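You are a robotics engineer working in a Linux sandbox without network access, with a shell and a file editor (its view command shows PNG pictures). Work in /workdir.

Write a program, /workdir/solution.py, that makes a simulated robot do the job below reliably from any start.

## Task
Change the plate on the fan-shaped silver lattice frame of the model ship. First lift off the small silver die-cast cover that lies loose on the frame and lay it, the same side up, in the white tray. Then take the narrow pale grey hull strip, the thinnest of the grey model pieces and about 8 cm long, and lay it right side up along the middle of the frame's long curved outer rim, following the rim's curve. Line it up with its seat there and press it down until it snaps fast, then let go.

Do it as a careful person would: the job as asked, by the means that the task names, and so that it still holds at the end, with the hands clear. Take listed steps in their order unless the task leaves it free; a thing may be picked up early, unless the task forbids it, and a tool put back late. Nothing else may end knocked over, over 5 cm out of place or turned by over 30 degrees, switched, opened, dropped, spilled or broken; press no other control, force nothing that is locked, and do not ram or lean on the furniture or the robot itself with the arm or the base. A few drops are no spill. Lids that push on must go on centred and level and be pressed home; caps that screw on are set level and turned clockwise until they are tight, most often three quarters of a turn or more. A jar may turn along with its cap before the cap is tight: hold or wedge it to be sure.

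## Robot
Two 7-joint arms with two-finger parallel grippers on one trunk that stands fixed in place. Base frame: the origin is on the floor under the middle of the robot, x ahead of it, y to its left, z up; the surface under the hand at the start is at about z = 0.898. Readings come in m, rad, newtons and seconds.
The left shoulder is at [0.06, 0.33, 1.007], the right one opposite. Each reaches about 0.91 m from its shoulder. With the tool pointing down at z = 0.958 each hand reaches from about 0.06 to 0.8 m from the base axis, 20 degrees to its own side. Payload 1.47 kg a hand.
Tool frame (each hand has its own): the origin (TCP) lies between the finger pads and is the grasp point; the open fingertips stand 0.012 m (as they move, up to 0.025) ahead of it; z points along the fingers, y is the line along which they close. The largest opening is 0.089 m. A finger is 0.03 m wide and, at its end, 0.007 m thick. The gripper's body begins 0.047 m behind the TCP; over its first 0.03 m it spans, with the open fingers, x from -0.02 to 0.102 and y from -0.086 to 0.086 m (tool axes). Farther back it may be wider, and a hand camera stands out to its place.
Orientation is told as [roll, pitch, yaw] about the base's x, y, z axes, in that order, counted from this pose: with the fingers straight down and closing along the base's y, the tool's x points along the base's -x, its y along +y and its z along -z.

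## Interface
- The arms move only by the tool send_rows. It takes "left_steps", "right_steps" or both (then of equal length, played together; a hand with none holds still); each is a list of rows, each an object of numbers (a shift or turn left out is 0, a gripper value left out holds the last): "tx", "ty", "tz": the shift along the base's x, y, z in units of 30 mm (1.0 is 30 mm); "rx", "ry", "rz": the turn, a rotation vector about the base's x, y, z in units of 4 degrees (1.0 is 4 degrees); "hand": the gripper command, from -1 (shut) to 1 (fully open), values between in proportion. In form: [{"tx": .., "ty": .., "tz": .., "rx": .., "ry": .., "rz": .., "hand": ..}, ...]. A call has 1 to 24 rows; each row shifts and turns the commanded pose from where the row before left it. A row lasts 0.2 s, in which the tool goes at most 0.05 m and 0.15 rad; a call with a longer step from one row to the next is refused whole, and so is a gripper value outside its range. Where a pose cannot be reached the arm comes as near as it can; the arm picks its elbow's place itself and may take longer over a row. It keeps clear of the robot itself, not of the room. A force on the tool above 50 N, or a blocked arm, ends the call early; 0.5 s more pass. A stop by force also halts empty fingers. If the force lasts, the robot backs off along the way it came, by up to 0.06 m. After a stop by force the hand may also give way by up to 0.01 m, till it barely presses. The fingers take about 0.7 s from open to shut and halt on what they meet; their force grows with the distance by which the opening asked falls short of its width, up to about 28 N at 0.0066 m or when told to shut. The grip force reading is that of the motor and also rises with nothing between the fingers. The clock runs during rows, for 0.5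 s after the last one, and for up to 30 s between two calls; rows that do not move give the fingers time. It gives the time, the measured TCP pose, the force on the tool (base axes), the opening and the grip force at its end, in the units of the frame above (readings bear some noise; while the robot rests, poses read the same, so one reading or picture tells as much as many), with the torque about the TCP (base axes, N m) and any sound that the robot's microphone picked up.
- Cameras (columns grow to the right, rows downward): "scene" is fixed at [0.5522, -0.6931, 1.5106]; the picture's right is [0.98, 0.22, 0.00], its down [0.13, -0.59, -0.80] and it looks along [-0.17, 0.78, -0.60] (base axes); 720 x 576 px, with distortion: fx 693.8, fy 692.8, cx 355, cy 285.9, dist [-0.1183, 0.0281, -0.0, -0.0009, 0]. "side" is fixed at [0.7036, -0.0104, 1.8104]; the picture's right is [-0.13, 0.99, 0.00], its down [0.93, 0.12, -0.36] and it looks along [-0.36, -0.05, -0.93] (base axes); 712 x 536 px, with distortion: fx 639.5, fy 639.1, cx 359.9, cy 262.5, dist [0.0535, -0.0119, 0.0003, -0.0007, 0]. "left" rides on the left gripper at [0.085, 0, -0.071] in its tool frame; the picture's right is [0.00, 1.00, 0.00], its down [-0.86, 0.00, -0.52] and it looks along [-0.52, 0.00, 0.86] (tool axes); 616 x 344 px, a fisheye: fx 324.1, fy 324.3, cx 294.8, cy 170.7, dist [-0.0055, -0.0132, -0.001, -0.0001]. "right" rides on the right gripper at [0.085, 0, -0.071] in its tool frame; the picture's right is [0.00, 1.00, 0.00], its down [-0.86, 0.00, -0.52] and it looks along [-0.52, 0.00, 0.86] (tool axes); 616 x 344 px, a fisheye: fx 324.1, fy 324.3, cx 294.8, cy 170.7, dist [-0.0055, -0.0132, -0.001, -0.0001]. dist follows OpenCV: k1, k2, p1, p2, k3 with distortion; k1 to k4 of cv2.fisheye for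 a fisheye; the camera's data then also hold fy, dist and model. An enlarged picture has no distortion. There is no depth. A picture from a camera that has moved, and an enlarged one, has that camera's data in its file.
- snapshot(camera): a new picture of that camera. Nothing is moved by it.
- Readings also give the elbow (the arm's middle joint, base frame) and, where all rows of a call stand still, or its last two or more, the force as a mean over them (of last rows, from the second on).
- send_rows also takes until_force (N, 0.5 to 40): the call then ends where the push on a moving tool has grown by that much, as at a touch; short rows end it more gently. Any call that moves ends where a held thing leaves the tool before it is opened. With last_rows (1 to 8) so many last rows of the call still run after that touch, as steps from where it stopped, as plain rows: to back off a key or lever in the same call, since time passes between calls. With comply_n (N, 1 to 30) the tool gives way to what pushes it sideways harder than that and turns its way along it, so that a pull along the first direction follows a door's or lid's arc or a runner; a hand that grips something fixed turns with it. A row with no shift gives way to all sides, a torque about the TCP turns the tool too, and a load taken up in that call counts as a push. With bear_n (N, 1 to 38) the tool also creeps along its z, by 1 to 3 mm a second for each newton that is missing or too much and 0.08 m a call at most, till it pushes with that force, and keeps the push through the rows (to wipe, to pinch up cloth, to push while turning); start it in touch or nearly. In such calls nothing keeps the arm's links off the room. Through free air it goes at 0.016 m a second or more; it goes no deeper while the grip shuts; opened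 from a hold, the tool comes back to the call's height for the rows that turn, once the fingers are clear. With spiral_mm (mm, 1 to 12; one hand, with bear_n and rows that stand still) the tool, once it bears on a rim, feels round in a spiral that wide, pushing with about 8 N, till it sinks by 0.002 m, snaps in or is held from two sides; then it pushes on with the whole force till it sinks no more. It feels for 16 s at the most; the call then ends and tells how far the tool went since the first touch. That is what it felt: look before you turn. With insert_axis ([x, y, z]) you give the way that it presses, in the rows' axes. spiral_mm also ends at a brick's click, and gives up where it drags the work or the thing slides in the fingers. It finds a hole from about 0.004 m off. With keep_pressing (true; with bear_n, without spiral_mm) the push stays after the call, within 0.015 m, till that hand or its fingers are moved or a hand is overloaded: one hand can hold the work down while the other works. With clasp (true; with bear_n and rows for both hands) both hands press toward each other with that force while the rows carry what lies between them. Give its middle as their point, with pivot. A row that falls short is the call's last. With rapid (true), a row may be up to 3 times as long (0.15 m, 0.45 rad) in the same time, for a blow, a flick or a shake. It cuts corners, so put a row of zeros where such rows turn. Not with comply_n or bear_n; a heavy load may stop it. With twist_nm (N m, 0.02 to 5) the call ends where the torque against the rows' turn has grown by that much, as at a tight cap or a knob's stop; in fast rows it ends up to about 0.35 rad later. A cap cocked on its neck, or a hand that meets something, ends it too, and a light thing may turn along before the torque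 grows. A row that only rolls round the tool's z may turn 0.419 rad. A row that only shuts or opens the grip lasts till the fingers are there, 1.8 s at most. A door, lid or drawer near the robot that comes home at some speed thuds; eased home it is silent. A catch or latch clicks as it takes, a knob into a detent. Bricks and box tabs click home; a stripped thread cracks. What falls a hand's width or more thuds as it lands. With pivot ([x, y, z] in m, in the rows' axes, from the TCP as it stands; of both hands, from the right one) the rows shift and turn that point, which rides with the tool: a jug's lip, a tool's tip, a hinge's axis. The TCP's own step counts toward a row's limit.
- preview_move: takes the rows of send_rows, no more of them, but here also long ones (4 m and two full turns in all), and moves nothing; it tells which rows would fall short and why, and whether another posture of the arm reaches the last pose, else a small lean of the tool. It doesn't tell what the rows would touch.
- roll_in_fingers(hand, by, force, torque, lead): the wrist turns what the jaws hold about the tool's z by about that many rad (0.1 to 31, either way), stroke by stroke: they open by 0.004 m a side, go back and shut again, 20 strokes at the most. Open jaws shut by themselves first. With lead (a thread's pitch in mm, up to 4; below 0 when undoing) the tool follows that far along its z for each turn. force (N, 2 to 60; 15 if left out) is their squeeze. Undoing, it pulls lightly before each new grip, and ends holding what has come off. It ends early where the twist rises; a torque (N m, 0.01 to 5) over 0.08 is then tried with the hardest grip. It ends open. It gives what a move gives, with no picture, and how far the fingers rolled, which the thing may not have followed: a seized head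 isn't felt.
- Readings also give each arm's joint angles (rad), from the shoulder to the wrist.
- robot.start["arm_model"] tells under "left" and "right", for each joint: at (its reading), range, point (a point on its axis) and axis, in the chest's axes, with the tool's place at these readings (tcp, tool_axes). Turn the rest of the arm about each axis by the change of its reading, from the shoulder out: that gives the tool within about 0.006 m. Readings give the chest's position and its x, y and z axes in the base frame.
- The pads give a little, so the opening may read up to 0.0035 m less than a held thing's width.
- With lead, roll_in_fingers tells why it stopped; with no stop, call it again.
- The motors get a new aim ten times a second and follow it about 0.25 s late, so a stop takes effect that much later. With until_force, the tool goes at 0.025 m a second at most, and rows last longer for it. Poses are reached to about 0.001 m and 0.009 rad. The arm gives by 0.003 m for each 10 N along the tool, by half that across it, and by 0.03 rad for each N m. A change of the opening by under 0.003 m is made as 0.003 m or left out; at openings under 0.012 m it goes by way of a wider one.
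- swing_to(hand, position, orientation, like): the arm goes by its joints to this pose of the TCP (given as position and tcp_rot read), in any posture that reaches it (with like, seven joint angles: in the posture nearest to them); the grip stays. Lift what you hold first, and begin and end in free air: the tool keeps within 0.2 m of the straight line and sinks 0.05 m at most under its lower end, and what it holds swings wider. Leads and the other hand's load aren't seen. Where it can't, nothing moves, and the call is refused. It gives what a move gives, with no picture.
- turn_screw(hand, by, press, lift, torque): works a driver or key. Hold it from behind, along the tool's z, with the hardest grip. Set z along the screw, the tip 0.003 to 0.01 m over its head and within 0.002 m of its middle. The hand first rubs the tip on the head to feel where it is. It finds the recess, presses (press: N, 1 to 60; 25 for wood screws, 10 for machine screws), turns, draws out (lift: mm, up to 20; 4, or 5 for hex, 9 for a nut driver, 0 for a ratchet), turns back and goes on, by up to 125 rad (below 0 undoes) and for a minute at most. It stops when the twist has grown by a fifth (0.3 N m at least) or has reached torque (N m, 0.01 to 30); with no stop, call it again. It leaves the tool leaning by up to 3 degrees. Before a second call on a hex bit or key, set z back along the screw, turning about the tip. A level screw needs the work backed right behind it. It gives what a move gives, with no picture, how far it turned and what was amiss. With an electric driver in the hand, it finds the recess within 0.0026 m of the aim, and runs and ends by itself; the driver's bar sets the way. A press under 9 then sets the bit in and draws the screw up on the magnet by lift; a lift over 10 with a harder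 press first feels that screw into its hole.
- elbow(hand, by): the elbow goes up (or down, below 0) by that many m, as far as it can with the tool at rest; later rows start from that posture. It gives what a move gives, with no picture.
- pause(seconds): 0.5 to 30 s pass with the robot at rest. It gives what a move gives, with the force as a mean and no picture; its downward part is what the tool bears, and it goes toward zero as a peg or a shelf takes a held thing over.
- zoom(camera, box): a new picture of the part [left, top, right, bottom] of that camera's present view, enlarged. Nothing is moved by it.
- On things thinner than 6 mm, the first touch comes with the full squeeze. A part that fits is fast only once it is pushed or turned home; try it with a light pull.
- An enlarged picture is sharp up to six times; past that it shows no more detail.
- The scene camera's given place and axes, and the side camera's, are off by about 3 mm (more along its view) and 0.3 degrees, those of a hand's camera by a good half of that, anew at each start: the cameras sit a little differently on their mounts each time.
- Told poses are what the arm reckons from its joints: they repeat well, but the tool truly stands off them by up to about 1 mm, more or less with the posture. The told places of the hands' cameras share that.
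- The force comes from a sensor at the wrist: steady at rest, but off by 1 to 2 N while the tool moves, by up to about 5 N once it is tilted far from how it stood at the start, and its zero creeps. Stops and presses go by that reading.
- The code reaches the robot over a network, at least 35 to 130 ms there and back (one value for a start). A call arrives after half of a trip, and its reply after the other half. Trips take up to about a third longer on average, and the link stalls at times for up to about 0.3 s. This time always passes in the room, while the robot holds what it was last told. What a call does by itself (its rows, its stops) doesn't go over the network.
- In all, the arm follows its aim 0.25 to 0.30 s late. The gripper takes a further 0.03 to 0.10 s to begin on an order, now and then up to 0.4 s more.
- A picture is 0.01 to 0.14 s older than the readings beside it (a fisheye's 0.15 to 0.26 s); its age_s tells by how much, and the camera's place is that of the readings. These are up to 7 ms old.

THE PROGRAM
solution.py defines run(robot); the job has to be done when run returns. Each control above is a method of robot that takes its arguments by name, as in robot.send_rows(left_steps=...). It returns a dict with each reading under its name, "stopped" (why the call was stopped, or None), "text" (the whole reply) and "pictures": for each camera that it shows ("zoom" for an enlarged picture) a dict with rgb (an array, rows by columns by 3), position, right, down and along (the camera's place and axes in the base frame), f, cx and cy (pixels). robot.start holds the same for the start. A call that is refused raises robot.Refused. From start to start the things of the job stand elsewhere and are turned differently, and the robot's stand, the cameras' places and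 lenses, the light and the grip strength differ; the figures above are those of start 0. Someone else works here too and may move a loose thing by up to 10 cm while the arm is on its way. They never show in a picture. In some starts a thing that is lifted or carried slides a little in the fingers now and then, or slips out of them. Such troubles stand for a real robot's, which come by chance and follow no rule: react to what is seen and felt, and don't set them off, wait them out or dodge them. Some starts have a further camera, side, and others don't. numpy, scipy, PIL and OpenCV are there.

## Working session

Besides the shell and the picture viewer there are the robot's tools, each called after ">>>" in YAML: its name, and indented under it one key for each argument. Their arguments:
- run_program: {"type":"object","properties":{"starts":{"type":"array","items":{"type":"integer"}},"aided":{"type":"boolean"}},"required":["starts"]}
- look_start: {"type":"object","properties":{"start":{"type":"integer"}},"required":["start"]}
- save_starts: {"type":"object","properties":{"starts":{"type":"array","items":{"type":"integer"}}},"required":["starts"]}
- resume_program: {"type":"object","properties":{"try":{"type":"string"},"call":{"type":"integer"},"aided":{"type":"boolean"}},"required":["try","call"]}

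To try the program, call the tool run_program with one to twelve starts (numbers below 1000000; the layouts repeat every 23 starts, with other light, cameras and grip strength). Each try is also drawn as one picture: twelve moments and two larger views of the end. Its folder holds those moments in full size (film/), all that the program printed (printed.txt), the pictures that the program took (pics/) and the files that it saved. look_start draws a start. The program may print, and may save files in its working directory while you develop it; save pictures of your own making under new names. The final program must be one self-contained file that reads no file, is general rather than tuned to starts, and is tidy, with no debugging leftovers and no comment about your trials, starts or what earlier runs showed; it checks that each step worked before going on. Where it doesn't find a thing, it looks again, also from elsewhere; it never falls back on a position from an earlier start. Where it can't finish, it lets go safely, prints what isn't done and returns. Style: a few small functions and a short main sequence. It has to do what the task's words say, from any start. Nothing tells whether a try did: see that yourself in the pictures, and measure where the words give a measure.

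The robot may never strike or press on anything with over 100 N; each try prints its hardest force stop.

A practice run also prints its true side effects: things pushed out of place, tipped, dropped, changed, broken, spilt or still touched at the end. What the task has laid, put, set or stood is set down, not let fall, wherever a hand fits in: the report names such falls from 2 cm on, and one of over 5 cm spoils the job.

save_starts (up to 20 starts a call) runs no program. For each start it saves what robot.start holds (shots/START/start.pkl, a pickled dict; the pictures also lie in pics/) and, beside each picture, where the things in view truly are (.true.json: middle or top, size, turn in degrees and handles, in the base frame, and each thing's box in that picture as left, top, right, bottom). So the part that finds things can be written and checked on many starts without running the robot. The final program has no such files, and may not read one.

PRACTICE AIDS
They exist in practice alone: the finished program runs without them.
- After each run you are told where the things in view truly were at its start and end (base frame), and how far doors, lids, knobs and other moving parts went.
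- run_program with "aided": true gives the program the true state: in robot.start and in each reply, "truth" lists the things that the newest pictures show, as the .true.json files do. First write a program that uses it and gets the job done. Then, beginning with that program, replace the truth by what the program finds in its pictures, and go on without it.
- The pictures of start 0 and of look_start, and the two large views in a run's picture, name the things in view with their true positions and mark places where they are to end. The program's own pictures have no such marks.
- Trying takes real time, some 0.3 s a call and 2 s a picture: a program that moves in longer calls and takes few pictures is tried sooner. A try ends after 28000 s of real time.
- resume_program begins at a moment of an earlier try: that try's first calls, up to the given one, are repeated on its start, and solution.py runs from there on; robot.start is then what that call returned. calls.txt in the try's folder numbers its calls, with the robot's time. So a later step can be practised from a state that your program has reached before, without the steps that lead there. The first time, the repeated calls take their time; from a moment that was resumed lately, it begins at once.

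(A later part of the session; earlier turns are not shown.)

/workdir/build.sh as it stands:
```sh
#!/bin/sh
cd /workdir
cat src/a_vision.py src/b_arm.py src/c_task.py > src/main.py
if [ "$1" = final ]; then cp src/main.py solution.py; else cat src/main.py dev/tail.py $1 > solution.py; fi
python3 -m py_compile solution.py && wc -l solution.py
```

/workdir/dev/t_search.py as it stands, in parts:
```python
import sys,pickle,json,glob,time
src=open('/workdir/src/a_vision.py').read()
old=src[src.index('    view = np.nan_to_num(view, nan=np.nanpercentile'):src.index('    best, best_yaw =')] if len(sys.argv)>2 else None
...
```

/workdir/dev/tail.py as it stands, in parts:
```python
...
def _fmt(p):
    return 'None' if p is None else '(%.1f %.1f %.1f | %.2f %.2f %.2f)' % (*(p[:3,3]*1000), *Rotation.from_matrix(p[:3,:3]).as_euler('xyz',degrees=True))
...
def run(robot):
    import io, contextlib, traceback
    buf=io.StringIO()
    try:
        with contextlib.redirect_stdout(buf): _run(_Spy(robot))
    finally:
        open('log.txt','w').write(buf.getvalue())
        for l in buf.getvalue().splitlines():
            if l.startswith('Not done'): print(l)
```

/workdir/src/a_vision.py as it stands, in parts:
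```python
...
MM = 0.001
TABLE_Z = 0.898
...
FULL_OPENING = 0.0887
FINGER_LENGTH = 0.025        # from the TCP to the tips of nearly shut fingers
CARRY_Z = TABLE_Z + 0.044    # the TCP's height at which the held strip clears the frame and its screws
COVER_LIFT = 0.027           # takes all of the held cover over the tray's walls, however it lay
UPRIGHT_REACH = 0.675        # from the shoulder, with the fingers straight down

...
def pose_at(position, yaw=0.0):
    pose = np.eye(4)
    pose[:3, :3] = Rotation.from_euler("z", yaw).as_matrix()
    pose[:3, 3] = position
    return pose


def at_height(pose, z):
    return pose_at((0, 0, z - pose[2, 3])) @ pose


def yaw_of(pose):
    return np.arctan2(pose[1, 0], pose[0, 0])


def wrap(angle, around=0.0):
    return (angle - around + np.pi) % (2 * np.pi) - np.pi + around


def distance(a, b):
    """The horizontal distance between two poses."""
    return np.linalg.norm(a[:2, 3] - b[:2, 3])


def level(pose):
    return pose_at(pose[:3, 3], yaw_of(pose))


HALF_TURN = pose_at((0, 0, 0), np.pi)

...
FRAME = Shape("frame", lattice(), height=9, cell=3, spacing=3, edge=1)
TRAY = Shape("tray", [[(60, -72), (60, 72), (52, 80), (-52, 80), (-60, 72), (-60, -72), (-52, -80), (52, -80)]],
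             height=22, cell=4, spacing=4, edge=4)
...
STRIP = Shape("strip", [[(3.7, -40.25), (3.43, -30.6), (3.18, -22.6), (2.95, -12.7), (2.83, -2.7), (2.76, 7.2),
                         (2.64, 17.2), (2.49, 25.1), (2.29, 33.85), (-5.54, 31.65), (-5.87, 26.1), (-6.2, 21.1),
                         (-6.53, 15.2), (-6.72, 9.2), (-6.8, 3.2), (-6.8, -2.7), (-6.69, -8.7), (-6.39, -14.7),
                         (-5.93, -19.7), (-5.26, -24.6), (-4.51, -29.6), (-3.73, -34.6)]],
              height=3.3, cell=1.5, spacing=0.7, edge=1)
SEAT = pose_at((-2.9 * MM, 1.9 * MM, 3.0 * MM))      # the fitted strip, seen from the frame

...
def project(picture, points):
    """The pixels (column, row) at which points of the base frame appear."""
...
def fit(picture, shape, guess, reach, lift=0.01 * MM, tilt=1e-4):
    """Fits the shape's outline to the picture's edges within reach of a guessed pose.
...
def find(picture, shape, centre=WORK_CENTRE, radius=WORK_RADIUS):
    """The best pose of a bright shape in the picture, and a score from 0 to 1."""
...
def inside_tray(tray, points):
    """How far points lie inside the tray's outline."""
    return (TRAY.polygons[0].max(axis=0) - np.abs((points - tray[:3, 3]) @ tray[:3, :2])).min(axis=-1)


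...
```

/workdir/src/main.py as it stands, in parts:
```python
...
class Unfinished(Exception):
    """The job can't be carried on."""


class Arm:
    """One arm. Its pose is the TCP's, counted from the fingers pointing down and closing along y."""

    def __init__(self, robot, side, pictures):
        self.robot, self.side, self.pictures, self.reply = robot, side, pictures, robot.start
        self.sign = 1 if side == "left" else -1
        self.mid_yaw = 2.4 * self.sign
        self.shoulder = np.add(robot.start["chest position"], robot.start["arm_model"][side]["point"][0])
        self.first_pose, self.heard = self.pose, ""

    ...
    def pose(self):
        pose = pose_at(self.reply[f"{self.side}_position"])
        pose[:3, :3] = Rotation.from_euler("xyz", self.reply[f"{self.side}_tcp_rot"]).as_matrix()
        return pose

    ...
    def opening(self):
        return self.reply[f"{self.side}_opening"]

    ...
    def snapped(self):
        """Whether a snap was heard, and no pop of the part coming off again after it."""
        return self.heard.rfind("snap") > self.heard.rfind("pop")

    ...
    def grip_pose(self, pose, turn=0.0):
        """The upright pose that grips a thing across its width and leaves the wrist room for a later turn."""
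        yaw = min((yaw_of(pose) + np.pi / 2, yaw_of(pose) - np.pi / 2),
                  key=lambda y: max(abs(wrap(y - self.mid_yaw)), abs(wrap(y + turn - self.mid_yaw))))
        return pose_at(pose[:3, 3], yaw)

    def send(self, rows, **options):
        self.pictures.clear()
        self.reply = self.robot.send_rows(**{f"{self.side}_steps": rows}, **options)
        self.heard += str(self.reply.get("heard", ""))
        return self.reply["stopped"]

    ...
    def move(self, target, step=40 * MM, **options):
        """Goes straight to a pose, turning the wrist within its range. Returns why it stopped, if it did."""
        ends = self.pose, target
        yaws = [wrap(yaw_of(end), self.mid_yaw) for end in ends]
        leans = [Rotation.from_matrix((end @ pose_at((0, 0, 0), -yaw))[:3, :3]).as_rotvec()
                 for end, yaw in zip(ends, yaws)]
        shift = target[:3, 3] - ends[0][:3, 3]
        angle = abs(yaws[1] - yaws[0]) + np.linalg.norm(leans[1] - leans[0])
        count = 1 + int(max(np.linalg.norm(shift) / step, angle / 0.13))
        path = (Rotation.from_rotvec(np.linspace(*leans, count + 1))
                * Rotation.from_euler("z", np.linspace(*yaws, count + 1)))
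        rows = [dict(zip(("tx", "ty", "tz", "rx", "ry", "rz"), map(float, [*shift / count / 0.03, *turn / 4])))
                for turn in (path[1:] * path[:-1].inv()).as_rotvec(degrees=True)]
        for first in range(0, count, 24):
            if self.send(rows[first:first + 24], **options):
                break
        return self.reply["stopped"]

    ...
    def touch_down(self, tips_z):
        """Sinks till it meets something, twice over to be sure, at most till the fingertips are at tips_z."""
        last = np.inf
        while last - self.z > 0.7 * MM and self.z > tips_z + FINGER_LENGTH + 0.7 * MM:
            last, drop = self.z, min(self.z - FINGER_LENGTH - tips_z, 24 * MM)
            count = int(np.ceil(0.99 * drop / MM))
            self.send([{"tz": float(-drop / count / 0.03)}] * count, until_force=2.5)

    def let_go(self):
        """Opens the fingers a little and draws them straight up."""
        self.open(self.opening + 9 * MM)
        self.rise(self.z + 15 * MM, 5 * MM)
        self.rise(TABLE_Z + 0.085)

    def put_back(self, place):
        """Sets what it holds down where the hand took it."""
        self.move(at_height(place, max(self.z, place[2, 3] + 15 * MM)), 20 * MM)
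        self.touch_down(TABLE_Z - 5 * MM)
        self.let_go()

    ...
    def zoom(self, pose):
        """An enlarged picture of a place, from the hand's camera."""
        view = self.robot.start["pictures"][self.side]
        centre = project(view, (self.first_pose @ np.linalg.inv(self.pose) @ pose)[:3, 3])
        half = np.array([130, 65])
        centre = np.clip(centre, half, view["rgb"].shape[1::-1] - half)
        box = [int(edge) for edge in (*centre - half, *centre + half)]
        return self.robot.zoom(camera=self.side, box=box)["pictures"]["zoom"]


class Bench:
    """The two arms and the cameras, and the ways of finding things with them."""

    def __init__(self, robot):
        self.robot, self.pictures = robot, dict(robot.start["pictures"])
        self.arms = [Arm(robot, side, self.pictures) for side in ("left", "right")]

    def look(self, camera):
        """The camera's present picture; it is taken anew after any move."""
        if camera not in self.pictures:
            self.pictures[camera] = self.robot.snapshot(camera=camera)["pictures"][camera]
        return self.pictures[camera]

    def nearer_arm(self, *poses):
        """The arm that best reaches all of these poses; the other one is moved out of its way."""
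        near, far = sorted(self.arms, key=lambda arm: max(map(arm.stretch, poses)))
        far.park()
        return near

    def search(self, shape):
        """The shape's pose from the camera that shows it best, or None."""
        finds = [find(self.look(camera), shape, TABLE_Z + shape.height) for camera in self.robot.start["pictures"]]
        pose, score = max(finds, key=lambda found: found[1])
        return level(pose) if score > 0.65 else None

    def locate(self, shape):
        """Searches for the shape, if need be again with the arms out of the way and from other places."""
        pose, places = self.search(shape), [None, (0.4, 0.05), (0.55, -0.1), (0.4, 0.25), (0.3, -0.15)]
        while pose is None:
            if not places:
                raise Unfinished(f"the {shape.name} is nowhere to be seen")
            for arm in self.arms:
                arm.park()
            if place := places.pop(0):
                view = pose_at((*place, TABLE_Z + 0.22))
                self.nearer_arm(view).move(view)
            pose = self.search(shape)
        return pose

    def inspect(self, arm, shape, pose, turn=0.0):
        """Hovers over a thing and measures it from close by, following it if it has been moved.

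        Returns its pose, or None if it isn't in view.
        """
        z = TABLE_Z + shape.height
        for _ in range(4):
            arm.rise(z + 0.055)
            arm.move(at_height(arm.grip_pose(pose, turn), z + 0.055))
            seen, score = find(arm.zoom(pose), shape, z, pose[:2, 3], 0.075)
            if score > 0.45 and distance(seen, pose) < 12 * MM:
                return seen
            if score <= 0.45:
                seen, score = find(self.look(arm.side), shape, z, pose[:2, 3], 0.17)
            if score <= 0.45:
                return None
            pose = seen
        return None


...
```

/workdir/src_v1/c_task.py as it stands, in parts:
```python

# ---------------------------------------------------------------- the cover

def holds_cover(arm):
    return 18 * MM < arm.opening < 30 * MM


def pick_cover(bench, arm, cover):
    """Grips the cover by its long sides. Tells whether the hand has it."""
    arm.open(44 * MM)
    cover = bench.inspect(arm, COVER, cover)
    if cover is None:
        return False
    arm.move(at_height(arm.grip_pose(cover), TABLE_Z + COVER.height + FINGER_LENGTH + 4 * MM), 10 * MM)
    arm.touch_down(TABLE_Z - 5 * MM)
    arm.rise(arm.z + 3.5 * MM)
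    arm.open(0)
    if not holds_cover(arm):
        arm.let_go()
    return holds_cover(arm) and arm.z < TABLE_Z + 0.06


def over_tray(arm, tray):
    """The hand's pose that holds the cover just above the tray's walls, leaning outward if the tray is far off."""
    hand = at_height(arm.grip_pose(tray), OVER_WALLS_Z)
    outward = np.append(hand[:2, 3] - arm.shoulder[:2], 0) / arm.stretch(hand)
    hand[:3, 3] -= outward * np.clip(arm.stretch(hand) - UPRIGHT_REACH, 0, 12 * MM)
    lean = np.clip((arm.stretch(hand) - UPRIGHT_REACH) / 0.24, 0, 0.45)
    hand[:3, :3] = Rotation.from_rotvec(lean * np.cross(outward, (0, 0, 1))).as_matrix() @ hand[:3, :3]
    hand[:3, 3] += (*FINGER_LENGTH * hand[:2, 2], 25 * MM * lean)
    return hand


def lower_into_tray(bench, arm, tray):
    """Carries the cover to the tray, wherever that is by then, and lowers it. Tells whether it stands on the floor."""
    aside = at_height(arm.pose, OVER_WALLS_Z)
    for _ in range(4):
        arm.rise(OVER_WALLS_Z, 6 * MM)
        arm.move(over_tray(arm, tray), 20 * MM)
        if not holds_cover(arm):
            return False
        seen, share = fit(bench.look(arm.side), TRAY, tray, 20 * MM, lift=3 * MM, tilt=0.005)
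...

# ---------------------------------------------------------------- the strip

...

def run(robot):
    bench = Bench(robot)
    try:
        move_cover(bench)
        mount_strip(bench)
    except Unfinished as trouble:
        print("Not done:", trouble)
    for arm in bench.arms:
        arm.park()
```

```bash
cd /workdir && cat > src/b_arm.py <<'E'


# ---------------------------------------------------------------- the robot

class Unfinished(Exception):
    """The job can't be carried on."""


class Missed(Exception):
    """The fingers don't have the thing, or no longer have it."""


class Arm:
    """One arm. Its pose is the TCP's, counted from the fingers pointing down and closing along y."""

    def __init__(self, robot, side, pictures):
        self.robot, self.side, self.pictures, self.reply = robot, side, pictures, robot.start
        self.sign = 1 if side == "left" else -1
        self.mid_yaw = 2.4 * self.sign
        self.shoulder = np.add(robot.start["chest position"], robot.start["arm_model"][side]["point"][0])
        self.first_pose, self.heard, self.held_width, self.taken_at = self.pose, "", None, None

    @property
    def pose(self):
        pose = pose_at(self.reply[f"{self.side}_position"])
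        pose[:3, :3] = Rotation.from_euler("xyz", self.reply[f"{self.side}_tcp_rot"]).as_matrix()
        return pose

    @property
    def z(self):
        return self.pose[2, 3]

    @property
    def opening(self):
        return self.reply[f"{self.side}_opening"]

    @property
    def snapped(self):
        """Whether a snap was heard, and no pop of the part coming off again after it."""
        return self.heard.rfind("snap") > self.heard.rfind("pop")

    def stretch(self, pose):
        return np.linalg.norm(pose[:2, 3] - self.shoulder[:2])

    def grip_pose(self, pose, turn=0.0):
        """The upright pose that grips a thing across its width and leaves the wrist room for a later turn."""
        def effort(yaw):
            yaw = wrap(yaw, self.mid_yaw)
            strain = max(abs(yaw - self.mid_yaw), abs(wrap(yaw + turn - self.mid_yaw)))
            return abs(yaw - wrap(yaw_of(self.pose), self.mid_yaw)) + 10 * (strain > 2.8)
        return pose_at(pose[:3, 3], min(yaw_of(pose) + np.pi / 2, yaw_of(pose) - np.pi / 2, key=effort))

    def leaning(self, pose):
        """Tips an upright pose about the fingertips, as far as the arm needs in order to reach it."""
        outward = np.append(pose[:2, 3] - self.shoulder[:2], 0) / self.stretch(pose)
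        lean = np.clip((self.stretch(pose) - UPRIGHT_REACH) / 0.24, 0, 0.45)
        tips = pose @ shifted(z=-FINGER_LENGTH)
        tips[:3, :3] = Rotation.from_rotvec(lean * np.cross(outward, (0, 0, 1))).as_matrix() @ tips[:3, :3]
        return shifted(z=40 * MM * lean) @ tips @ shifted(z=FINGER_LENGTH)

    def send(self, rows, **options):
        self.pictures.clear()
        self.reply = self.robot.send_rows(**{f"{self.side}_steps": rows}, **options)
        self.heard += str(self.reply.get("heard", ""))
        if self.held_width and abs(self.opening - self.held_width) > 2 * MM:
            raise Missed
        return self.reply["stopped"]

    def open(self, width, held_width=None):
        self.held_width = held_width
        self.send([{"hand": float(2 * width / FULL_OPENING - 1)}])

    def grip(self, width, squeeze):
        """Shuts on a thing of this width. From here on, any move raises Missed if it isn't in the fingers."""
        self.open(width - squeeze, width)
        self.taken_at = self.pose

    def move(self, target, step=40 * MM, **options):
        """Goes straight to a pose, turning the wrist within its range. Returns why it stopped, if it did."""
        ends = self.pose, target
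        yaws = [wrap(yaw_of(end), self.mid_yaw) for end in ends]
        leans = [Rotation.from_matrix((end @ pose_at((0, 0, 0), -yaw))[:3, :3]).as_rotvec()
                 for end, yaw in zip(ends, yaws)]
        shift = target[:3, 3] - ends[0][:3, 3]
        angle = abs(yaws[1] - yaws[0]) + np.linalg.norm(leans[1] - leans[0])
        count = 1 + int(max(np.linalg.norm(shift) / step, angle / 0.14))
        path = (Rotation.from_rotvec(np.linspace(*leans, count + 1))
                * Rotation.from_euler("z", np.linspace(*yaws, count + 1)))
        rows = [dict(zip(("tx", "ty", "tz", "rx", "ry", "rz"), map(float, [*shift / count / 0.03, *turn / 4])))
                for turn in (path[1:] * path[:-1].inv()).as_rotvec(degrees=True)]
        for first in range(0, count, 24):
            if self.send(rows[first:first + 24], **options):
                break
        return self.reply["stopped"]

    def rise(self, z, step=40 * MM):
        if self.z < z - 1 * MM:
            self.move(at_height(self.pose, z), step)

    def hover(self, pose, height):
        """Goes to where the hand's camera looks at an upright pose's place, the TCP this far over the table."""
        self.rise(TABLE_Z + 0.07)
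        low = self.leaning(at_height(pose, TABLE_Z + FINGER_LENGTH))
        self.move(low @ shifted(z=height - FINGER_LENGTH))

    def touch_down(self, tips_z=TABLE_Z - 10 * MM):
        """Sinks till it meets something, twice over to be sure, at most till the fingertips are at tips_z."""
        last = np.inf
        while last - self.z > 0.7 * MM and self.z > tips_z + FINGER_LENGTH + 0.7 * MM:
            last, drop = self.z, min(self.z - FINGER_LENGTH - tips_z, 24 * MM)
            count = int(np.ceil(0.99 * drop / MM))
            self.send([{"tz": float(-drop / count / 0.03)}] * count, until_force=2.5)

    def let_go(self):
        """Opens the fingers a little and draws them straight up."""
        self.open(self.opening + 9 * MM)
        self.rise(self.z + 15 * MM, 5 * MM)
        self.rise(TABLE_Z + 0.085)

    def put_back(self):
        """Sets what it holds down where the hand took it."""
        self.move(at_height(self.taken_at, max(self.z, self.taken_at[2, 3] + 15 * MM)), 20 * MM)
        self.touch_down()
        self.let_go()

    def park(self):
        home = pose_at((0.33, 0.45 * self.sign, TABLE_Z + 0.27))
        if distance(self.pose, home) > 0.01:
            self.rise(TABLE_Z + 0.15)
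            self.move(home)

    def zoom(self, pose):
        """An enlarged picture of a place, from the hand's camera."""
        view = self.robot.start["pictures"][self.side]
        centre = project(view, (self.first_pose @ np.linalg.inv(self.pose) @ pose)[:3, 3])
        half = np.array([130, 65])
        centre = np.clip(centre, half, view["rgb"].shape[1::-1] - half)
        box = [int(edge) for edge in (*centre - half, *centre + half)]
        return self.robot.zoom(camera=self.side, box=box)["pictures"]["zoom"]


class Bench:
    """The two arms and the cameras, and the ways of finding things with them."""

    def __init__(self, robot):
        self.robot, self.pictures = robot, dict(robot.start["pictures"])
        self.arms = [Arm(robot, side, self.pictures) for side in ("left", "right")]

    def look(self, camera):
        """The camera's present picture; it is taken anew after any move."""
        if camera not in self.pictures:
            self.pictures[camera] = self.robot.snapshot(camera=camera)["pictures"][camera]
        return self.pictures[camera]

    def nearer_arm(self, *poses):
        """The arm that best reaches all of these poses; the other one is moved out of its way."""
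        near, far = sorted(self.arms, key=lambda arm: max(map(arm.stretch, poses)))
        far.park()
        return near

    def search(self, shape):
        """The shape's pose from the camera that shows it best, or None."""
        finds = [find(self.look(camera), shape) for camera in self.robot.start["pictures"]]
        pose, score = max(finds, key=lambda found: found[1])
        return level(pose) if score > 0.65 else None

    def locate(self, shape):
        """Searches for the shape, if need be again with the arms out of the way and from other places."""
        pose, places = self.search(shape), [None, (0.4, 0.05), (0.55, -0.1), (0.4, 0.25), (0.3, -0.15)]
        while pose is None:
            if not places:
                raise Unfinished(f"the {shape.name} is nowhere to be seen")
            for arm in self.arms:
                arm.park()
            if place := places.pop(0):
                view = pose_at((*place, TABLE_Z + 0.22))
                self.nearer_arm(view).move(view)
            pose = self.search(shape)
        return pose

    def inspect(self, arm, shape, pose, turn=0.0):
        """Hovers over a thing and measures it from close by, following it if it has been moved.

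        Returns its pose, or None if it isn't in view.
        """
        for _ in range(4):
            arm.hover(arm.grip_pose(pose, turn), 0.058)
            seen, score = find(arm.zoom(pose), shape, pose[:2, 3], 0.075)
            if score > 0.45 and distance(seen, pose) < 12 * MM:
                return seen
            if score <= 0.45:
                seen, score = find(self.look(arm.side), shape, pose[:2, 3], 0.17)
            if score <= 0.45:
                return None
            pose = seen
        return None
E
python3 - <<'E'
s=open('/workdir/src/a_vision.py').read()
s=s.replace('''def at_height(pose, z):
    return pose_at((0, 0, z - pose[2, 3])) @ pose
''','''def shifted(x=0.0, y=0.0, z=0.0):
    return pose_at((x, y, z))


def at_height(pose, z):
    return shifted(z=z - pose[2, 3]) @ pose
''')
s=s.replace('HALF_TURN = pose_at((0, 0, 0), np.pi)','QUARTER_TURN, HALF_TURN = pose_at((0, 0, 0), np.pi / 2), pose_at((0, 0, 0), np.pi)')
s=s.replace('SEAT = pose_at((-2.9 * MM, 1.9 * MM, 3.0 * MM))     ','SEAT = shifted(-2.6 * MM, 1.9 * MM, 3.0 * MM)')
s=s.replace("UPRIGHT_REACH =","COVER_WIDTH, STRIP_WIDTH = 25.3 * MM, 9.7 * MM      # as the fingers read them\nUPRIGHT_REACH =",1)
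open('/workdir/src/a_vision.py','w').write(s)
s=open('/workdir/src/c_task.py').read()
b=s.index('# ---------------------------------------------------------------- the strip')
s='''

# ---------------------------------------------------------------- the cover

def spot_cover(bench, arm, tray, place, height):
    """Looks down on a place from this height. Returns the cover's pose near it, or None."""
    arm.hover(place, height)
    picture = bench.look(arm.side)
    seen, share = fit(picture, TRAY, tray, 20 * MM, lift=3 * MM, tilt=0.005)
    return find_cover(picture, seen if share > 0.4 else tray, place)


def locate_cover(bench, arm, tray, place):
    """Looks for the cover at a place and, failing that, round about it."""
    arm.rise(TABLE_Z + 0.085)
    arm.open(FULL_OPENING)
    for x, y in ((0, 0), (0.08, 0), (-0.08, 0), (0, 0.08), (0, -0.08)):
        cover = spot_cover(bench, arm, tray, shifted(x, y) @ level(place), 0.16)
        if cover is not None:
            return cover
    raise Unfinished("the cover is nowhere to be seen")


def lies_in_tray(cover, tray):
    ends = np.array([(cover @ shifted(y=end))[:3, 3] for end in (-40 * MM, 40 * MM)])
    return inside_tray(tray, ends).min() > 6 * MM


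def pick_cover(bench, arm, tray, cover):
    """Checks the cover's place from close by and grips it by its long sides."""
    arm.open(42 * MM)
    cover = spot_cover(bench, arm, tray, arm.grip_pose(cover), 0.09)
    if cover is None:
        raise Missed
    hand = arm.leaning(at_height(arm.grip_pose(cover), TABLE_Z + TRAY.height + FINGER_LENGTH + 4 * MM))
    arm.move(at_height(hand, hand[2, 3] + 20 * MM))
    arm.move(hand, 10 * MM)
    arm.touch_down()
    arm.rise(arm.z + 3.5 * MM)
    arm.grip(COVER_WIDTH, COVER_WIDTH)


def lay_in_tray(bench, arm, tray):
    """Carries the cover to the tray, end first, and sets it on the floor; or puts it back if the tray has gone."""
    z = arm.z + COVER_LIFT
    arm.rise(z, 8 * MM)
    aside = pose_at(arm.pose[:3, 3], yaw_of(arm.grip_pose(tray @ QUARTER_TURN)))
    arm.move(aside)
    arm.move(arm.leaning(pose_at((*tray[:2, 3], z), yaw_of(aside))), 25 * MM)
    seen, share = fit(bench.look(arm.side), TRAY, tray, 20 * MM, lift=3 * MM, tilt=0.005)
    if share > 0.5:
        arm.move(arm.leaning(at_height(arm.grip_pose(seen), z)))
        arm.touch_down()
        arm.let_go()
    else:
        arm.move(aside, 25 * MM)
        arm.put_back()


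def move_cover(bench):
    place = bench.locate(FRAME) @ shifted(x=-0.07) @ QUARTER_TURN
    for _ in range(8):
        tray = bench.locate(TRAY)
        arm = bench.nearer_arm(place, tray)
        cover = locate_cover(bench, arm, tray, arm.grip_pose(place @ QUARTER_TURN))
        if lies_in_tray(cover, tray):
            return
        try:
            pick_cover(bench, arm, tray, cover)
            lay_in_tray(bench, arm, tray)
        except Missed:
            arm.let_go()
        place = arm.pose
    raise Unfinished("the cover is not in the tray")


# ---------------------------------------------------------------- the strip

def pick_strip(bench, arm, strip, frame):
    """Grips the strip by its long edges, with the fingertips on the table. Returns its pose in the hand."""
    arm.open(24 * MM)
    strip = bench.inspect(arm, STRIP, strip, yaw_of(frame) - yaw_of(strip))
    if strip is None:
        raise Missed
    hand = arm.grip_pose(strip @ shifted(x=-2 * MM), yaw_of(frame) - yaw_of(strip))
    arm.move(at_height(hand, TABLE_Z + FINGER_LENGTH + 12 * MM), 10 * MM)
    arm.touch_down()
    arm.send([{"tz": -0.6 * MM / 0.03}])
    arm.grip(STRIP_WIDTH, 3.7 * MM)
    return np.linalg.inv(arm.pose) @ strip


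def sight_seat(bench, arm, frame, held):
    """Holds the strip over a dark cell beside its seat and measures both in one picture.

    Returns the frame's pose and the strip's pose in the hand, or None if either can't be seen.
    """
    for _ in range(4):
        view = level(frame @ shifted(x=-27 * MM) @ SEAT @ np.linalg.inv(held))
        arm.rise(CARRY_Z, 4 * MM)
        arm.move(at_height(view, CARRY_Z), 20 * MM)
        seen, share = fit(bench.look(arm.side), FRAME, frame, 20 * MM, lift=4 * MM, tilt=0.005)
        if share > 0.5 and distance(seen, frame) < 6 * MM:
            picture = arm.zoom(arm.pose @ held)
            frame, _ = fit(picture, FRAME, seen, 1.5 * MM, lift=0.1 * MM, tilt=0.001)
            strip, share = fit(picture, STRIP, arm.pose @ held, 6 * MM, lift=2 * MM, tilt=0.003)
            return (frame, np.linalg.inv(arm.pose) @ strip) if share > 0.4 else None
        frame = seen if share > 0.5 else bench.search(FRAME)
        if frame is None:
            return None
    return None


def press_home(arm, goal):
    """Lowers the strip onto its seat and presses, feeling round for the holes if it doesn't snap in."""
    arm.move(at_height(goal, goal[2, 3] + 7 * MM), 10 * MM)
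    arm.move(at_height(goal, goal[2, 3] + 4.5 * MM))
    arm.touch_down(goal[2, 3] - FINGER_LENGTH - 4 * MM)
    arm.send([{}] * 4, bear_n=8 if arm.snapped else 14)
    if not arm.snapped:
        arm.send([{}] * 2, bear_n=14, spiral_mm=2)


def strip_on_seat(bench, arm, frame):
    """Whether the hand's camera shows the strip lying where its seat is."""
    frame, _ = fit(bench.look(arm.side), FRAME, frame, 12 * MM, lift=2 * MM, tilt=0.005)
    strip, share = fit(arm.zoom(frame @ SEAT), STRIP, frame @ SEAT, 1.5 * MM)
    return share > 0.3 and distance(strip, frame @ SEAT) < 1.5 * MM


def seat_strip(bench, arm, frame, held):
    """Snaps the held strip onto the rim and lets go, or else puts it back. Tells whether it sits fast."""
    arm.heard = ""
    for _ in range(4):
        sighted = sight_seat(bench, arm, frame, held)
        if sighted is None:
            break
        frame, held = sighted
        press_home(arm, level(frame @ SEAT @ np.linalg.inv(held)))
        if arm.snapped:
            arm.let_go()
            return arm.snapped and strip_on_seat(bench, arm, frame)
    arm.rise(CARRY_Z, 4 * MM)
    arm.put_back()
    return False


def mount_strip(bench):
    for _ in range(5):
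        strip, frame = bench.locate(STRIP), bench.locate(FRAME)
        arm = bench.nearer_arm(strip, frame)
        try:
            if seat_strip(bench, arm, frame, pick_strip(bench, arm, strip, frame)):
                return
        except Missed:
            arm.let_go()
            arm.open(FULL_OPENING)
            arm.hover(level(arm.pose), 0.12)
        if arm.snapped:
            break
    raise Unfinished("the strip is not fast on the rim")


def run(robot):
    bench = Bench(robot)
    try:
        move_cover(bench)
        mount_strip(bench)
    except Unfinished as trouble:
        print("Not done:", trouble)
    for arm in bench.arms:
        arm.park()
'''
s=s.replace('''    place = bench.locate(FRAME) @ shifted(x=-0.07) @ QUARTER_TURN
''','''    place = bench.locate(FRAME) @ shifted(x=-0.07)
''').replace("arm.grip_pose(place @ QUARTER_TURN))","arm.grip_pose(place))").replace("        place = arm.pose\n","        place = arm.pose @ QUARTER_TURN\n")
open('/workdir/src/c_task.py','w').write(s)
s=open('/workdir/dev/tail.py').read()
s=s.replace("def run(robot):","""_find_cover,_bm=find_cover,best_matches
def best_matches(grid,shape,match):
    r=_bm(grid,shape,match); _SEEN['bm']=r; return r
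def find_cover(*a):
    r=_find_cover(*a); print('      find_cover',_fmt(r),['%.2f@%.0f,%.0f'%(s,*(p[:2,3]*1000)) for p,s in _SEEN['bm'][:3]]); return r
def run(robot):""")
s=s.replace("            if l.startswith('Not done'): print(l)","            if l.startswith('Not done'): print(l)\n        print('slips',buf.getvalue().count('left the tool'))")
open('/workdir/dev/tail.py','w').write(s)
E
./build.sh
```

```text
671 solution.py
```

>>> run_program:
  starts: [1,6,7,8,9]
  aided: true

```text
start 1: the program ran to its end; ended at 432 s after 220 calls; force stops 0; side effects: none; picture: runs/019_start1/film.png
truly, at the start (base frame, m): die-cast hull cover middle [0.513, -0.051, 0.912], turned -90.0 degrees; parts tray top [0.72, 0.0, 0.903], turned -90.0 degrees; metal ship frame middle [0.482, -0.05, 0.903], turned -90.0 degrees; narrow hull strip middle [0.449, 0.198, 0.899], turned -90.0 degrees; starboard frame screw middle [0.401, -0.094, 0.913], turned to -0.0 degrees (shut 0.0, open 3240.0); phone middle [0.695, 0.293, 0.906], turned -96.0 degrees; tweezers middle [0.696, 0.13, 0.905], turned -21.0 degrees; tweezers leg middle [0.691, 0.138, 0.905], turned to -0.0 degrees (shut 0.0, open 5.0); strip of black tape middle [0.649, -0.161, 0.9], turned -90.0 degrees; cable clip middle [0.657, 0.405, 0.906], turned -62.0 degrees; remote number 9 key middle [0.751, 0.21, 0.917], slid to -0.0 (shut 0.0, open 0.001); remote number 8 key middle [0.754, 0.22, 0.917], slid to -0.0 (shut 0.0, open 0.001); remote number 7 key middle [0.757, 0.231, 0.917], slid to -0.0 (shut 0.0, open 0.001); remote number 6 key middle [0.761, 0.207, 0.917], slid to -0.0 (shut 0.0, open 0.001); remote number 5 key middle [0.764, 0.217, 0.917], slid to -0.0 (shut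 0.0, open 0.001); remote number 4 key middle [0.767, 0.227, 0.917], slid to -0.0 (shut 0.0, open 0.001)
truly, at the end (base frame, m): die-cast hull cover middle [0.71, -0.003, 0.909], turned -92.0 degrees; parts tray top [0.72, 0.0, 0.903], turned -90.0 degrees; metal ship frame middle [0.481, -0.058, 0.903], turned -83.0 degrees; bridge deck middle [0.448, 0.713, 0.907], turned -90.0 degrees; model holder stand middle [0.66, -0.442, 0.93], turned -90.0 degrees; pipette middle [0.643, 0.508, 0.905], turned 8.0 degrees; black pigment tub middle [0.634, -0.589, 0.922], turned -90.0 degrees; white charging plug middle [0.627, 0.569, 0.9], turned 180.0 degrees; cable clip middle [0.657, 0.405, 0.906], turned -62.0 degrees; work light key middle [0.673, 0.543, 0.936], slid to -0.0 (shut 0.0, open 0.001); mixing cup middle [0.681, 0.49, 0.92], turned -50.0 degrees; hand drill grip middle [0.697, -0.441, 0.914], turned -86.0 degrees
truly, parts that move: starboard frame screw turns from 0 (shut) to 3240 (open) degrees: -0 at the start, -0 to -0 on the way, 0 at the end; tweezers leg turns from 0 (shut) to 5 (open) degrees: -0 at the start, -0 to -0 on the way, -0 at the end; remote number 9 key slides from 0 (shut) to 1 (open) mm: -0 at the start, -0 to -0 on the way, -0 at the end; remote number 8 key slides from 0 (shut) to 1 (open) mm: -0 at the start, -0 to -0 on the way, -0 at the end; remote number 7 key slides from 0 (shut) to 1 (open) mm: -0 at the start, -0 to -0 on the way, -0 at the end; remote number 6 key slides from 0 (shut) to 1 (open) mm: -0 at the start, -0 to -0 on the way, -0 at the end; remote number 5 key slides from 0 (shut) to 1 (open) mm: -0 at the start, -0 to -0 on the way, -0 at the end; remote number 4 key slides from 0 (shut) to 1 (open) mm: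 -0 at the start, -0 to -0 on the way, -0 at the end
Not done: the strip is not fast on the rim
slips 1

start 6: the program ran to its end; ended at 98 s after 60 calls; force stops 0; side effects: none; picture: runs/019_start6/film.png
truly, at the start (base frame, m): die-cast hull cover middle [0.503, -0.101, 0.912], turned -90.0 degrees; parts tray top [0.67, -0.05, 0.903], turned -90.0 degrees; metal ship frame middle [0.472, -0.1, 0.903], turned -90.0 degrees; narrow hull strip middle [0.399, 0.148, 0.899], turned -90.0 degrees; strip of black tape middle [0.599, -0.211, 0.9], turned -90.0 degrees; nipper handle middle [0.661, -0.227, 0.904], turned to -0.0 degrees (shut 0.0, open 16.0); tweezers middle [0.646, 0.08, 0.905], turned -21.0 degrees; tweezers leg middle [0.641, 0.088, 0.905], turned to -0.0 degrees (shut 0.0, open 5.0); parts tray middle [0.67, -0.05, 0.91], turned -90.0 degrees; phone middle [0.645, 0.243, 0.906], turned -96.0 degrees; computer mouse middle [0.661, -0.337, 0.918], turned -78.0 degrees; sprue nippers middle [0.707, -0.23, 0.904], turned -106.0 degrees; remote number 9 key middle [0.701, 0.16, 0.917], slid to -0.0 (shut 0.0, open 0.001); remote number 8 key middle [0.704, 0.17, 0.917], slid to -0.0 (shut 0.0, open 0.001); cable clip middle [0.607, 0.355, 0.906], turned -62.0 degrees; remote number 7 key middle [0.707, 0.181, 0.917], slid to -0.0 (shut 0.0, open 0.001)
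truly, at the end (base frame, m): die-cast hull cover middle [0.673, -0.04, 0.909], turned 89.0 degrees; parts tray top [0.67, -0.05, 0.903], turned -90.0 degrees; metal ship frame middle [0.472, -0.099, 0.903], turned -90.0 degrees; bridge deck middle [0.398, 0.663, 0.907], turned -90.0 degrees; model holder stand middle [0.61, -0.492, 0.93], turned -90.0 degrees; pipette middle [0.593, 0.458, 0.905], turned 8.0 degrees; white charging plug middle [0.577, 0.519, 0.9], turned 180.0 degrees; work light key middle [0.623, 0.493, 0.936], slid to -0.0 (shut 0.0, open 0.001); mixing cup middle [0.631, 0.44, 0.92], turned -50.0 degrees; cable clip middle [0.607, 0.355, 0.906], turned -62.0 degrees; black pigment tub middle [0.584, -0.639, 0.922], turned -90.0 degrees; camera record key middle [0.633, 0.595, 0.949], slid to -0.0 (shut 0.0, open 0.001); pocket work light middle [0.643, 0.488, 0.915], turned -90.0 degrees; hand drill grip middle [0.647, -0.491, 0.914], turned -86.0 degrees; work light dimmer key middle [0.667, 0.493, 0.936], slid to -0.0 (shut 0.0, open 0.001); pink sanding stick middle [0.651, -0.435, 0.902], turned -28.0 degrees
truly, parts that move: nipper handle turns from 0 (shut) to 16 (open) degrees: -0 at the start, -0 to -0 on the way, -0 at the end; tweezers leg turns from 0 (shut) to 5 (open) degrees: -0 at the start, -0 to -0 on the way, -0 at the end; remote number 9 key slides from 0 (shut) to 1 (open) mm: -0 at the start, -0 to -0 on the way, -0 at the end; remote number 8 key slides from 0 (shut) to 1 (open) mm: -0 at the start, -0 to -0 on the way, -0 at the end; remote number 7 key slides from 0 (shut) to 1 (open) mm: -0 at the start, -0 to -0 on the way, -0 at the end; work light key slides from 0 (shut) to 1 (open) mm: -0 at the start, -0 to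 -0 on the way, -0 at the end; camera record key slides from 0 (shut) to 1 (open) mm: -0 at the start, -0 to -0 on the way, -0 at the end; port frame screw turns from 0 (shut) to 3240 (open) degrees: -0 at the start, -0 to -0 on the way, 0 at the end
slips 0

start 7: the program ran to its end; ended at 109 s after 70 calls; force stops 0; side effects: none; picture: runs/019_start7/film.png
truly, at the start (base frame, m): die-cast hull cover middle [0.319, -0.151, 0.912], turned -90.0 degrees; parts tray top [0.62, -0.1, 0.903], turned -90.0 degrees; metal ship frame middle [0.288, -0.15, 0.903], turned -90.0 degrees; starboard frame screw middle [0.207, -0.194, 0.913], turned to -0.0 degrees (shut 0.0, open 3240.0); narrow hull strip middle [0.349, 0.098, 0.899], turned -90.0 degrees; strip of black tape middle [0.549, -0.261, 0.9], turned -90.0 degrees; port frame screw middle [0.207, -0.106, 0.913], turned to -0.0 degrees (shut 0.0, open 3240.0); nipper handle middle [0.611, -0.277, 0.904], turned to -0.0 degrees (shut 0.0, open 16.0); computer mouse middle [0.611, -0.387, 0.918], turned -78.0 degrees; tweezers leg middle [0.591, 0.038, 0.905], turned to -0.0 degrees (shut 0.0, open 5.0); tweezers middle [0.596, 0.03, 0.905], turned -21.0 degrees; phone middle [0.595, 0.193, 0.906], turned -96.0 degrees; window insert middle [0.599, -0.452, 0.901], turned -19.0 degrees; sprue nippers middle [0.657, -0.28, 0.904], turned -106.0 degrees; window insert middle [0.609, -0.453, 0.901], turned -7.0 degrees; model holder stand middle [0.56, -0.542, 0.93], turned -90.0 degrees
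truly, at the end (base frame, m): die-cast hull cover middle [0.617, -0.097, 0.909], turned -91.0 degrees; parts tray top [0.62, -0.1, 0.903], turned -90.0 degrees; metal ship frame middle [0.287, -0.15, 0.903], turned -90.0 degrees; bridge deck middle [0.348, 0.613, 0.907], turned -90.0 degrees; white charging plug middle [0.527, 0.469, 0.9], turned 180.0 degrees; work light key middle [0.573, 0.443, 0.936], slid to -0.0 (shut 0.0, open 0.001); pipette middle [0.543, 0.408, 0.905], turned 8.0 degrees; model holder stand middle [0.56, -0.542, 0.93], turned -90.0 degrees; mixing cup middle [0.581, 0.39, 0.92], turned -50.0 degrees; pocket work light middle [0.593, 0.438, 0.915], turned -90.0 degrees; work light dimmer key middle [0.617, 0.443, 0.936], slid to -0.0 (shut 0.0, open 0.001); cable clip middle [0.557, 0.305, 0.906], turned -62.0 degrees; window insert middle [0.599, -0.452, 0.901], turned -19.0 degrees; water bottle cap middle [0.35, 0.81, 1.051], turned -90.0 degrees; hand drill grip middle [0.597, -0.541, 0.914], turned -86.0 degrees; pink sanding stick middle [0.601, -0.485, 0.902], turned -28.0 degrees
truly, parts that move: starboard frame screw turns from 0 (shut) to 3240 (open) degrees: -0 at the start, -0 to -0 on the way, 0 at the end; port frame screw turns from 0 (shut) to 3240 (open) degrees: -0 at the start, -0 to -0 on the way, 0 at the end; nipper handle turns from 0 (shut) to 16 (open) degrees: -0 at the start, -0 to -0 on the way, -0 at the end; tweezers leg turns from 0 (shut) to 5 (open) degrees: -0 at the start, -0 to -0 on the way, -0 at the end; work light key slides from 0 (shut) to 1 (open) mm: -0 at the start, -0 to -0 on the way, -0 at the end; work light dimmer key slides from 0 (shut) to 1 (open) mm: -0 at the start, -0 to -0 on the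 way, -0 at the end; remote channel down key slides from 0 (shut) to 1 (open) mm: -0 at the start, -0 to -0 on the way, -0 at the end; torch button slides from 0 (shut) to 2 (open) mm: -0 at the start, -0 to -0 on the way, -0 at the end
slips 0

start 8: the program ran to its end; ended at 110 s after 68 calls; force stops 0; side effects: none; picture: runs/019_start8/film.png
truly, at the start (base frame, m): die-cast hull cover middle [0.421, 0.002, 0.912], turned -90.0 degrees; parts tray top [0.67, 0.0, 0.903], turned -90.0 degrees; metal ship frame middle [0.39, 0.003, 0.903], turned -90.0 degrees; narrow hull strip middle [0.399, 0.198, 0.899], turned -90.0 degrees; strip of black tape middle [0.599, -0.161, 0.9], turned -90.0 degrees; tweezers middle [0.646, 0.13, 0.905], turned -21.0 degrees; tweezers leg middle [0.641, 0.138, 0.905], turned to -0.0 degrees (shut 0.0, open 5.0); nipper handle middle [0.661, -0.177, 0.904], turned to -0.0 degrees (shut 0.0, open 16.0); phone middle [0.645, 0.293, 0.906], turned -96.0 degrees; parts tray middle [0.67, 0.0, 0.91], turned -90.0 degrees; computer mouse middle [0.661, -0.287, 0.918], turned -78.0 degrees; remote number 9 key middle [0.701, 0.21, 0.917], slid to -0.0 (shut 0.0, open 0.001); remote number 8 key middle [0.704, 0.22, 0.917], slid to -0.0 (shut 0.0, open 0.001); cable clip middle [0.607, 0.405, 0.906], turned -62.0 degrees
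truly, at the end (base frame, m): die-cast hull cover middle [0.664, -0.001, 0.909], turned -92.0 degrees; parts tray top [0.67, 0.0, 0.903], turned -90.0 degrees; metal ship frame middle [0.39, 0.003, 0.903], turned -90.0 degrees; model holder stand middle [0.61, -0.442, 0.93], turned -90.0 degrees; pipette middle [0.593, 0.508, 0.905], turned 8.0 degrees; bridge deck middle [0.398, 0.713, 0.907], turned -90.0 degrees; black pigment tub middle [0.584, -0.589, 0.922], turned -90.0 degrees; cable clip middle [0.607, 0.405, 0.906], turned -62.0 degrees; white charging plug middle [0.577, 0.569, 0.9], turned 180.0 degrees; work light key middle [0.623, 0.543, 0.936], slid to -0.0 (shut 0.0, open 0.001); mixing cup middle [0.631, 0.49, 0.92], turned -50.0 degrees; hand drill grip middle [0.647, -0.441, 0.914], turned -86.0 degrees; pocket work light middle [0.643, 0.538, 0.915], turned -90.0 degrees; lamp remote key middle [0.663, 0.443, 0.922], slid to -0.0 (shut 0.0, open 0.001); work light dimmer key middle [0.667, 0.543, 0.936], slid to -0.0 (shut 0.0, open 0.001); pink sanding stick middle [0.651, -0.385, 0.902], turned -28.0 degrees
truly, parts that move: tweezers leg turns from 0 (shut) to 5 (open) degrees: -0 at the start, -0 to -0 on the way, -0 at the end; nipper handle turns from 0 (shut) to 16 (open) degrees: -0 at the start, -0 to -0 on the way, -0 at the end; remote number 9 key slides from 0 (shut) to 1 (open) mm: -0 at the start, -0 to -0 on the way, -0 at the end; remote number 8 key slides from 0 (shut) to 1 (open) mm: -0 at the start, -0 to -0 on the way, -0 at the end; remote number 6 key slides from 0 (shut) to 1 (open) mm: -0 at the start, -0 to -0 on the way, -0 at the end; starboard frame screw turns from 0 (shut) to 3240 (open) degrees: -0 at the start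, -0 to -0 on the way, 0 at the end; port frame screw turns from 0 (shut) to 3240 (open) degrees: -0 at the start, -0 to -0 on the way, 0 at the end; torch button slides from 0 (shut) to 2 (open) mm: -0 at the start, -0 to -0 on the way, -0 at the end
slips 0

start 9: the program ran to its end; ended at 112 s after 66 calls; force stops 0; side effects: none; picture: runs/019_start9/film.png
truly, at the start (base frame, m): die-cast hull cover middle [0.48, -0.101, 0.912], turned -90.0 degrees; parts tray top [0.67, -0.05, 0.903], turned -90.0 degrees; metal ship frame middle [0.449, -0.1, 0.903], turned -90.0 degrees; narrow hull strip middle [0.399, 0.148, 0.899], turned -90.0 degrees; tweezers middle [0.646, 0.08, 0.905], turned -21.0 degrees; tweezers leg middle [0.641, 0.088, 0.905], turned to -0.0 degrees (shut 0.0, open 5.0); strip of black tape middle [0.599, -0.211, 0.9], turned -90.0 degrees; phone middle [0.645, 0.243, 0.906], turned -96.0 degrees; cable clip middle [0.607, 0.355, 0.906], turned -62.0 degrees; remote number 9 key middle [0.701, 0.16, 0.917], slid to -0.0 (shut 0.0, open 0.001); remote number 8 key middle [0.704, 0.17, 0.917], slid to -0.0 (shut 0.0, open 0.001); remote number 7 key middle [0.707, 0.181, 0.917], slid to -0.0 (shut 0.0, open 0.001); remote number 6 key middle [0.711, 0.157, 0.917], slid to -0.0 (shut 0.0, open 0.001); remote number 5 key middle [0.714, 0.167, 0.917], slid to -0.0 (shut 0.0, open 0.001); measuring cup middle [0.714, 0.11, 0.916], turned -90.0 degrees; nipper handle middle [0.661, -0.227, 0.904], turned to -0.0 degrees (shut 0.0, open 16.0)
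truly, at the end (base frame, m): die-cast hull cover middle [0.673, -0.052, 0.909], turned 89.0 degrees; parts tray top [0.67, -0.05, 0.903], turned -90.0 degrees; metal ship frame middle [0.449, -0.1, 0.903], turned -90.0 degrees; bridge deck middle [0.398, 0.663, 0.907], turned -90.0 degrees; model holder stand middle [0.61, -0.492, 0.93], turned -90.0 degrees; pipette middle [0.593, 0.458, 0.905], turned 8.0 degrees; white charging plug middle [0.577, 0.519, 0.9], turned 180.0 degrees; work light key middle [0.623, 0.493, 0.936], slid to -0.0 (shut 0.0, open 0.001); mixing cup middle [0.631, 0.44, 0.92], turned -50.0 degrees; cable clip middle [0.607, 0.355, 0.906], turned -62.0 degrees; black pigment tub middle [0.584, -0.639, 0.922], turned -90.0 degrees; pocket work light middle [0.643, 0.488, 0.915], turned -90.0 degrees; hand drill grip middle [0.647, -0.491, 0.914], turned -86.0 degrees; work light dimmer key middle [0.667, 0.493, 0.936], slid to -0.0 (shut 0.0, open 0.001); pink sanding stick middle [0.651, -0.435, 0.902], turned -28.0 degrees; lamp remote key middle [0.663, 0.393, 0.922], slid to -0.0 (shut 0.0, open 0.001)
truly, parts that move: tweezers leg turns from 0 (shut) to 5 (open) degrees: -0 at the start, -0 to -0 on the way, -0 at the end; remote number 9 key slides from 0 (shut) to 1 (open) mm: -0 at the start, -0 to -0 on the way, -0 at the end; remote number 8 key slides from 0 (shut) to 1 (open) mm: -0 at the start, -0 to -0 on the way, -0 at the end; remote number 7 key slides from 0 (shut) to 1 (open) mm: -0 at the start, -0 to -0 on the way, -0 at the end; remote number 6 key slides from 0 (shut) to 1 (open) mm: -0 at the start, -0 to -0 on the way, -0 at the end; remote number 5 key slides from 0 (shut) to 1 (open) mm: -0 at the start, -0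 to -0 on the way, -0 at the end; nipper handle turns from 0 (shut) to 16 (open) degrees: -0 at the start, -0 to -0 on the way, -0 at the end; work light key slides from 0 (shut) to 1 (open) mm: -0 at the start, -0 to -0 on the way, -0 at the end
Not done: the strip is not fast on the rim
slips 0
```

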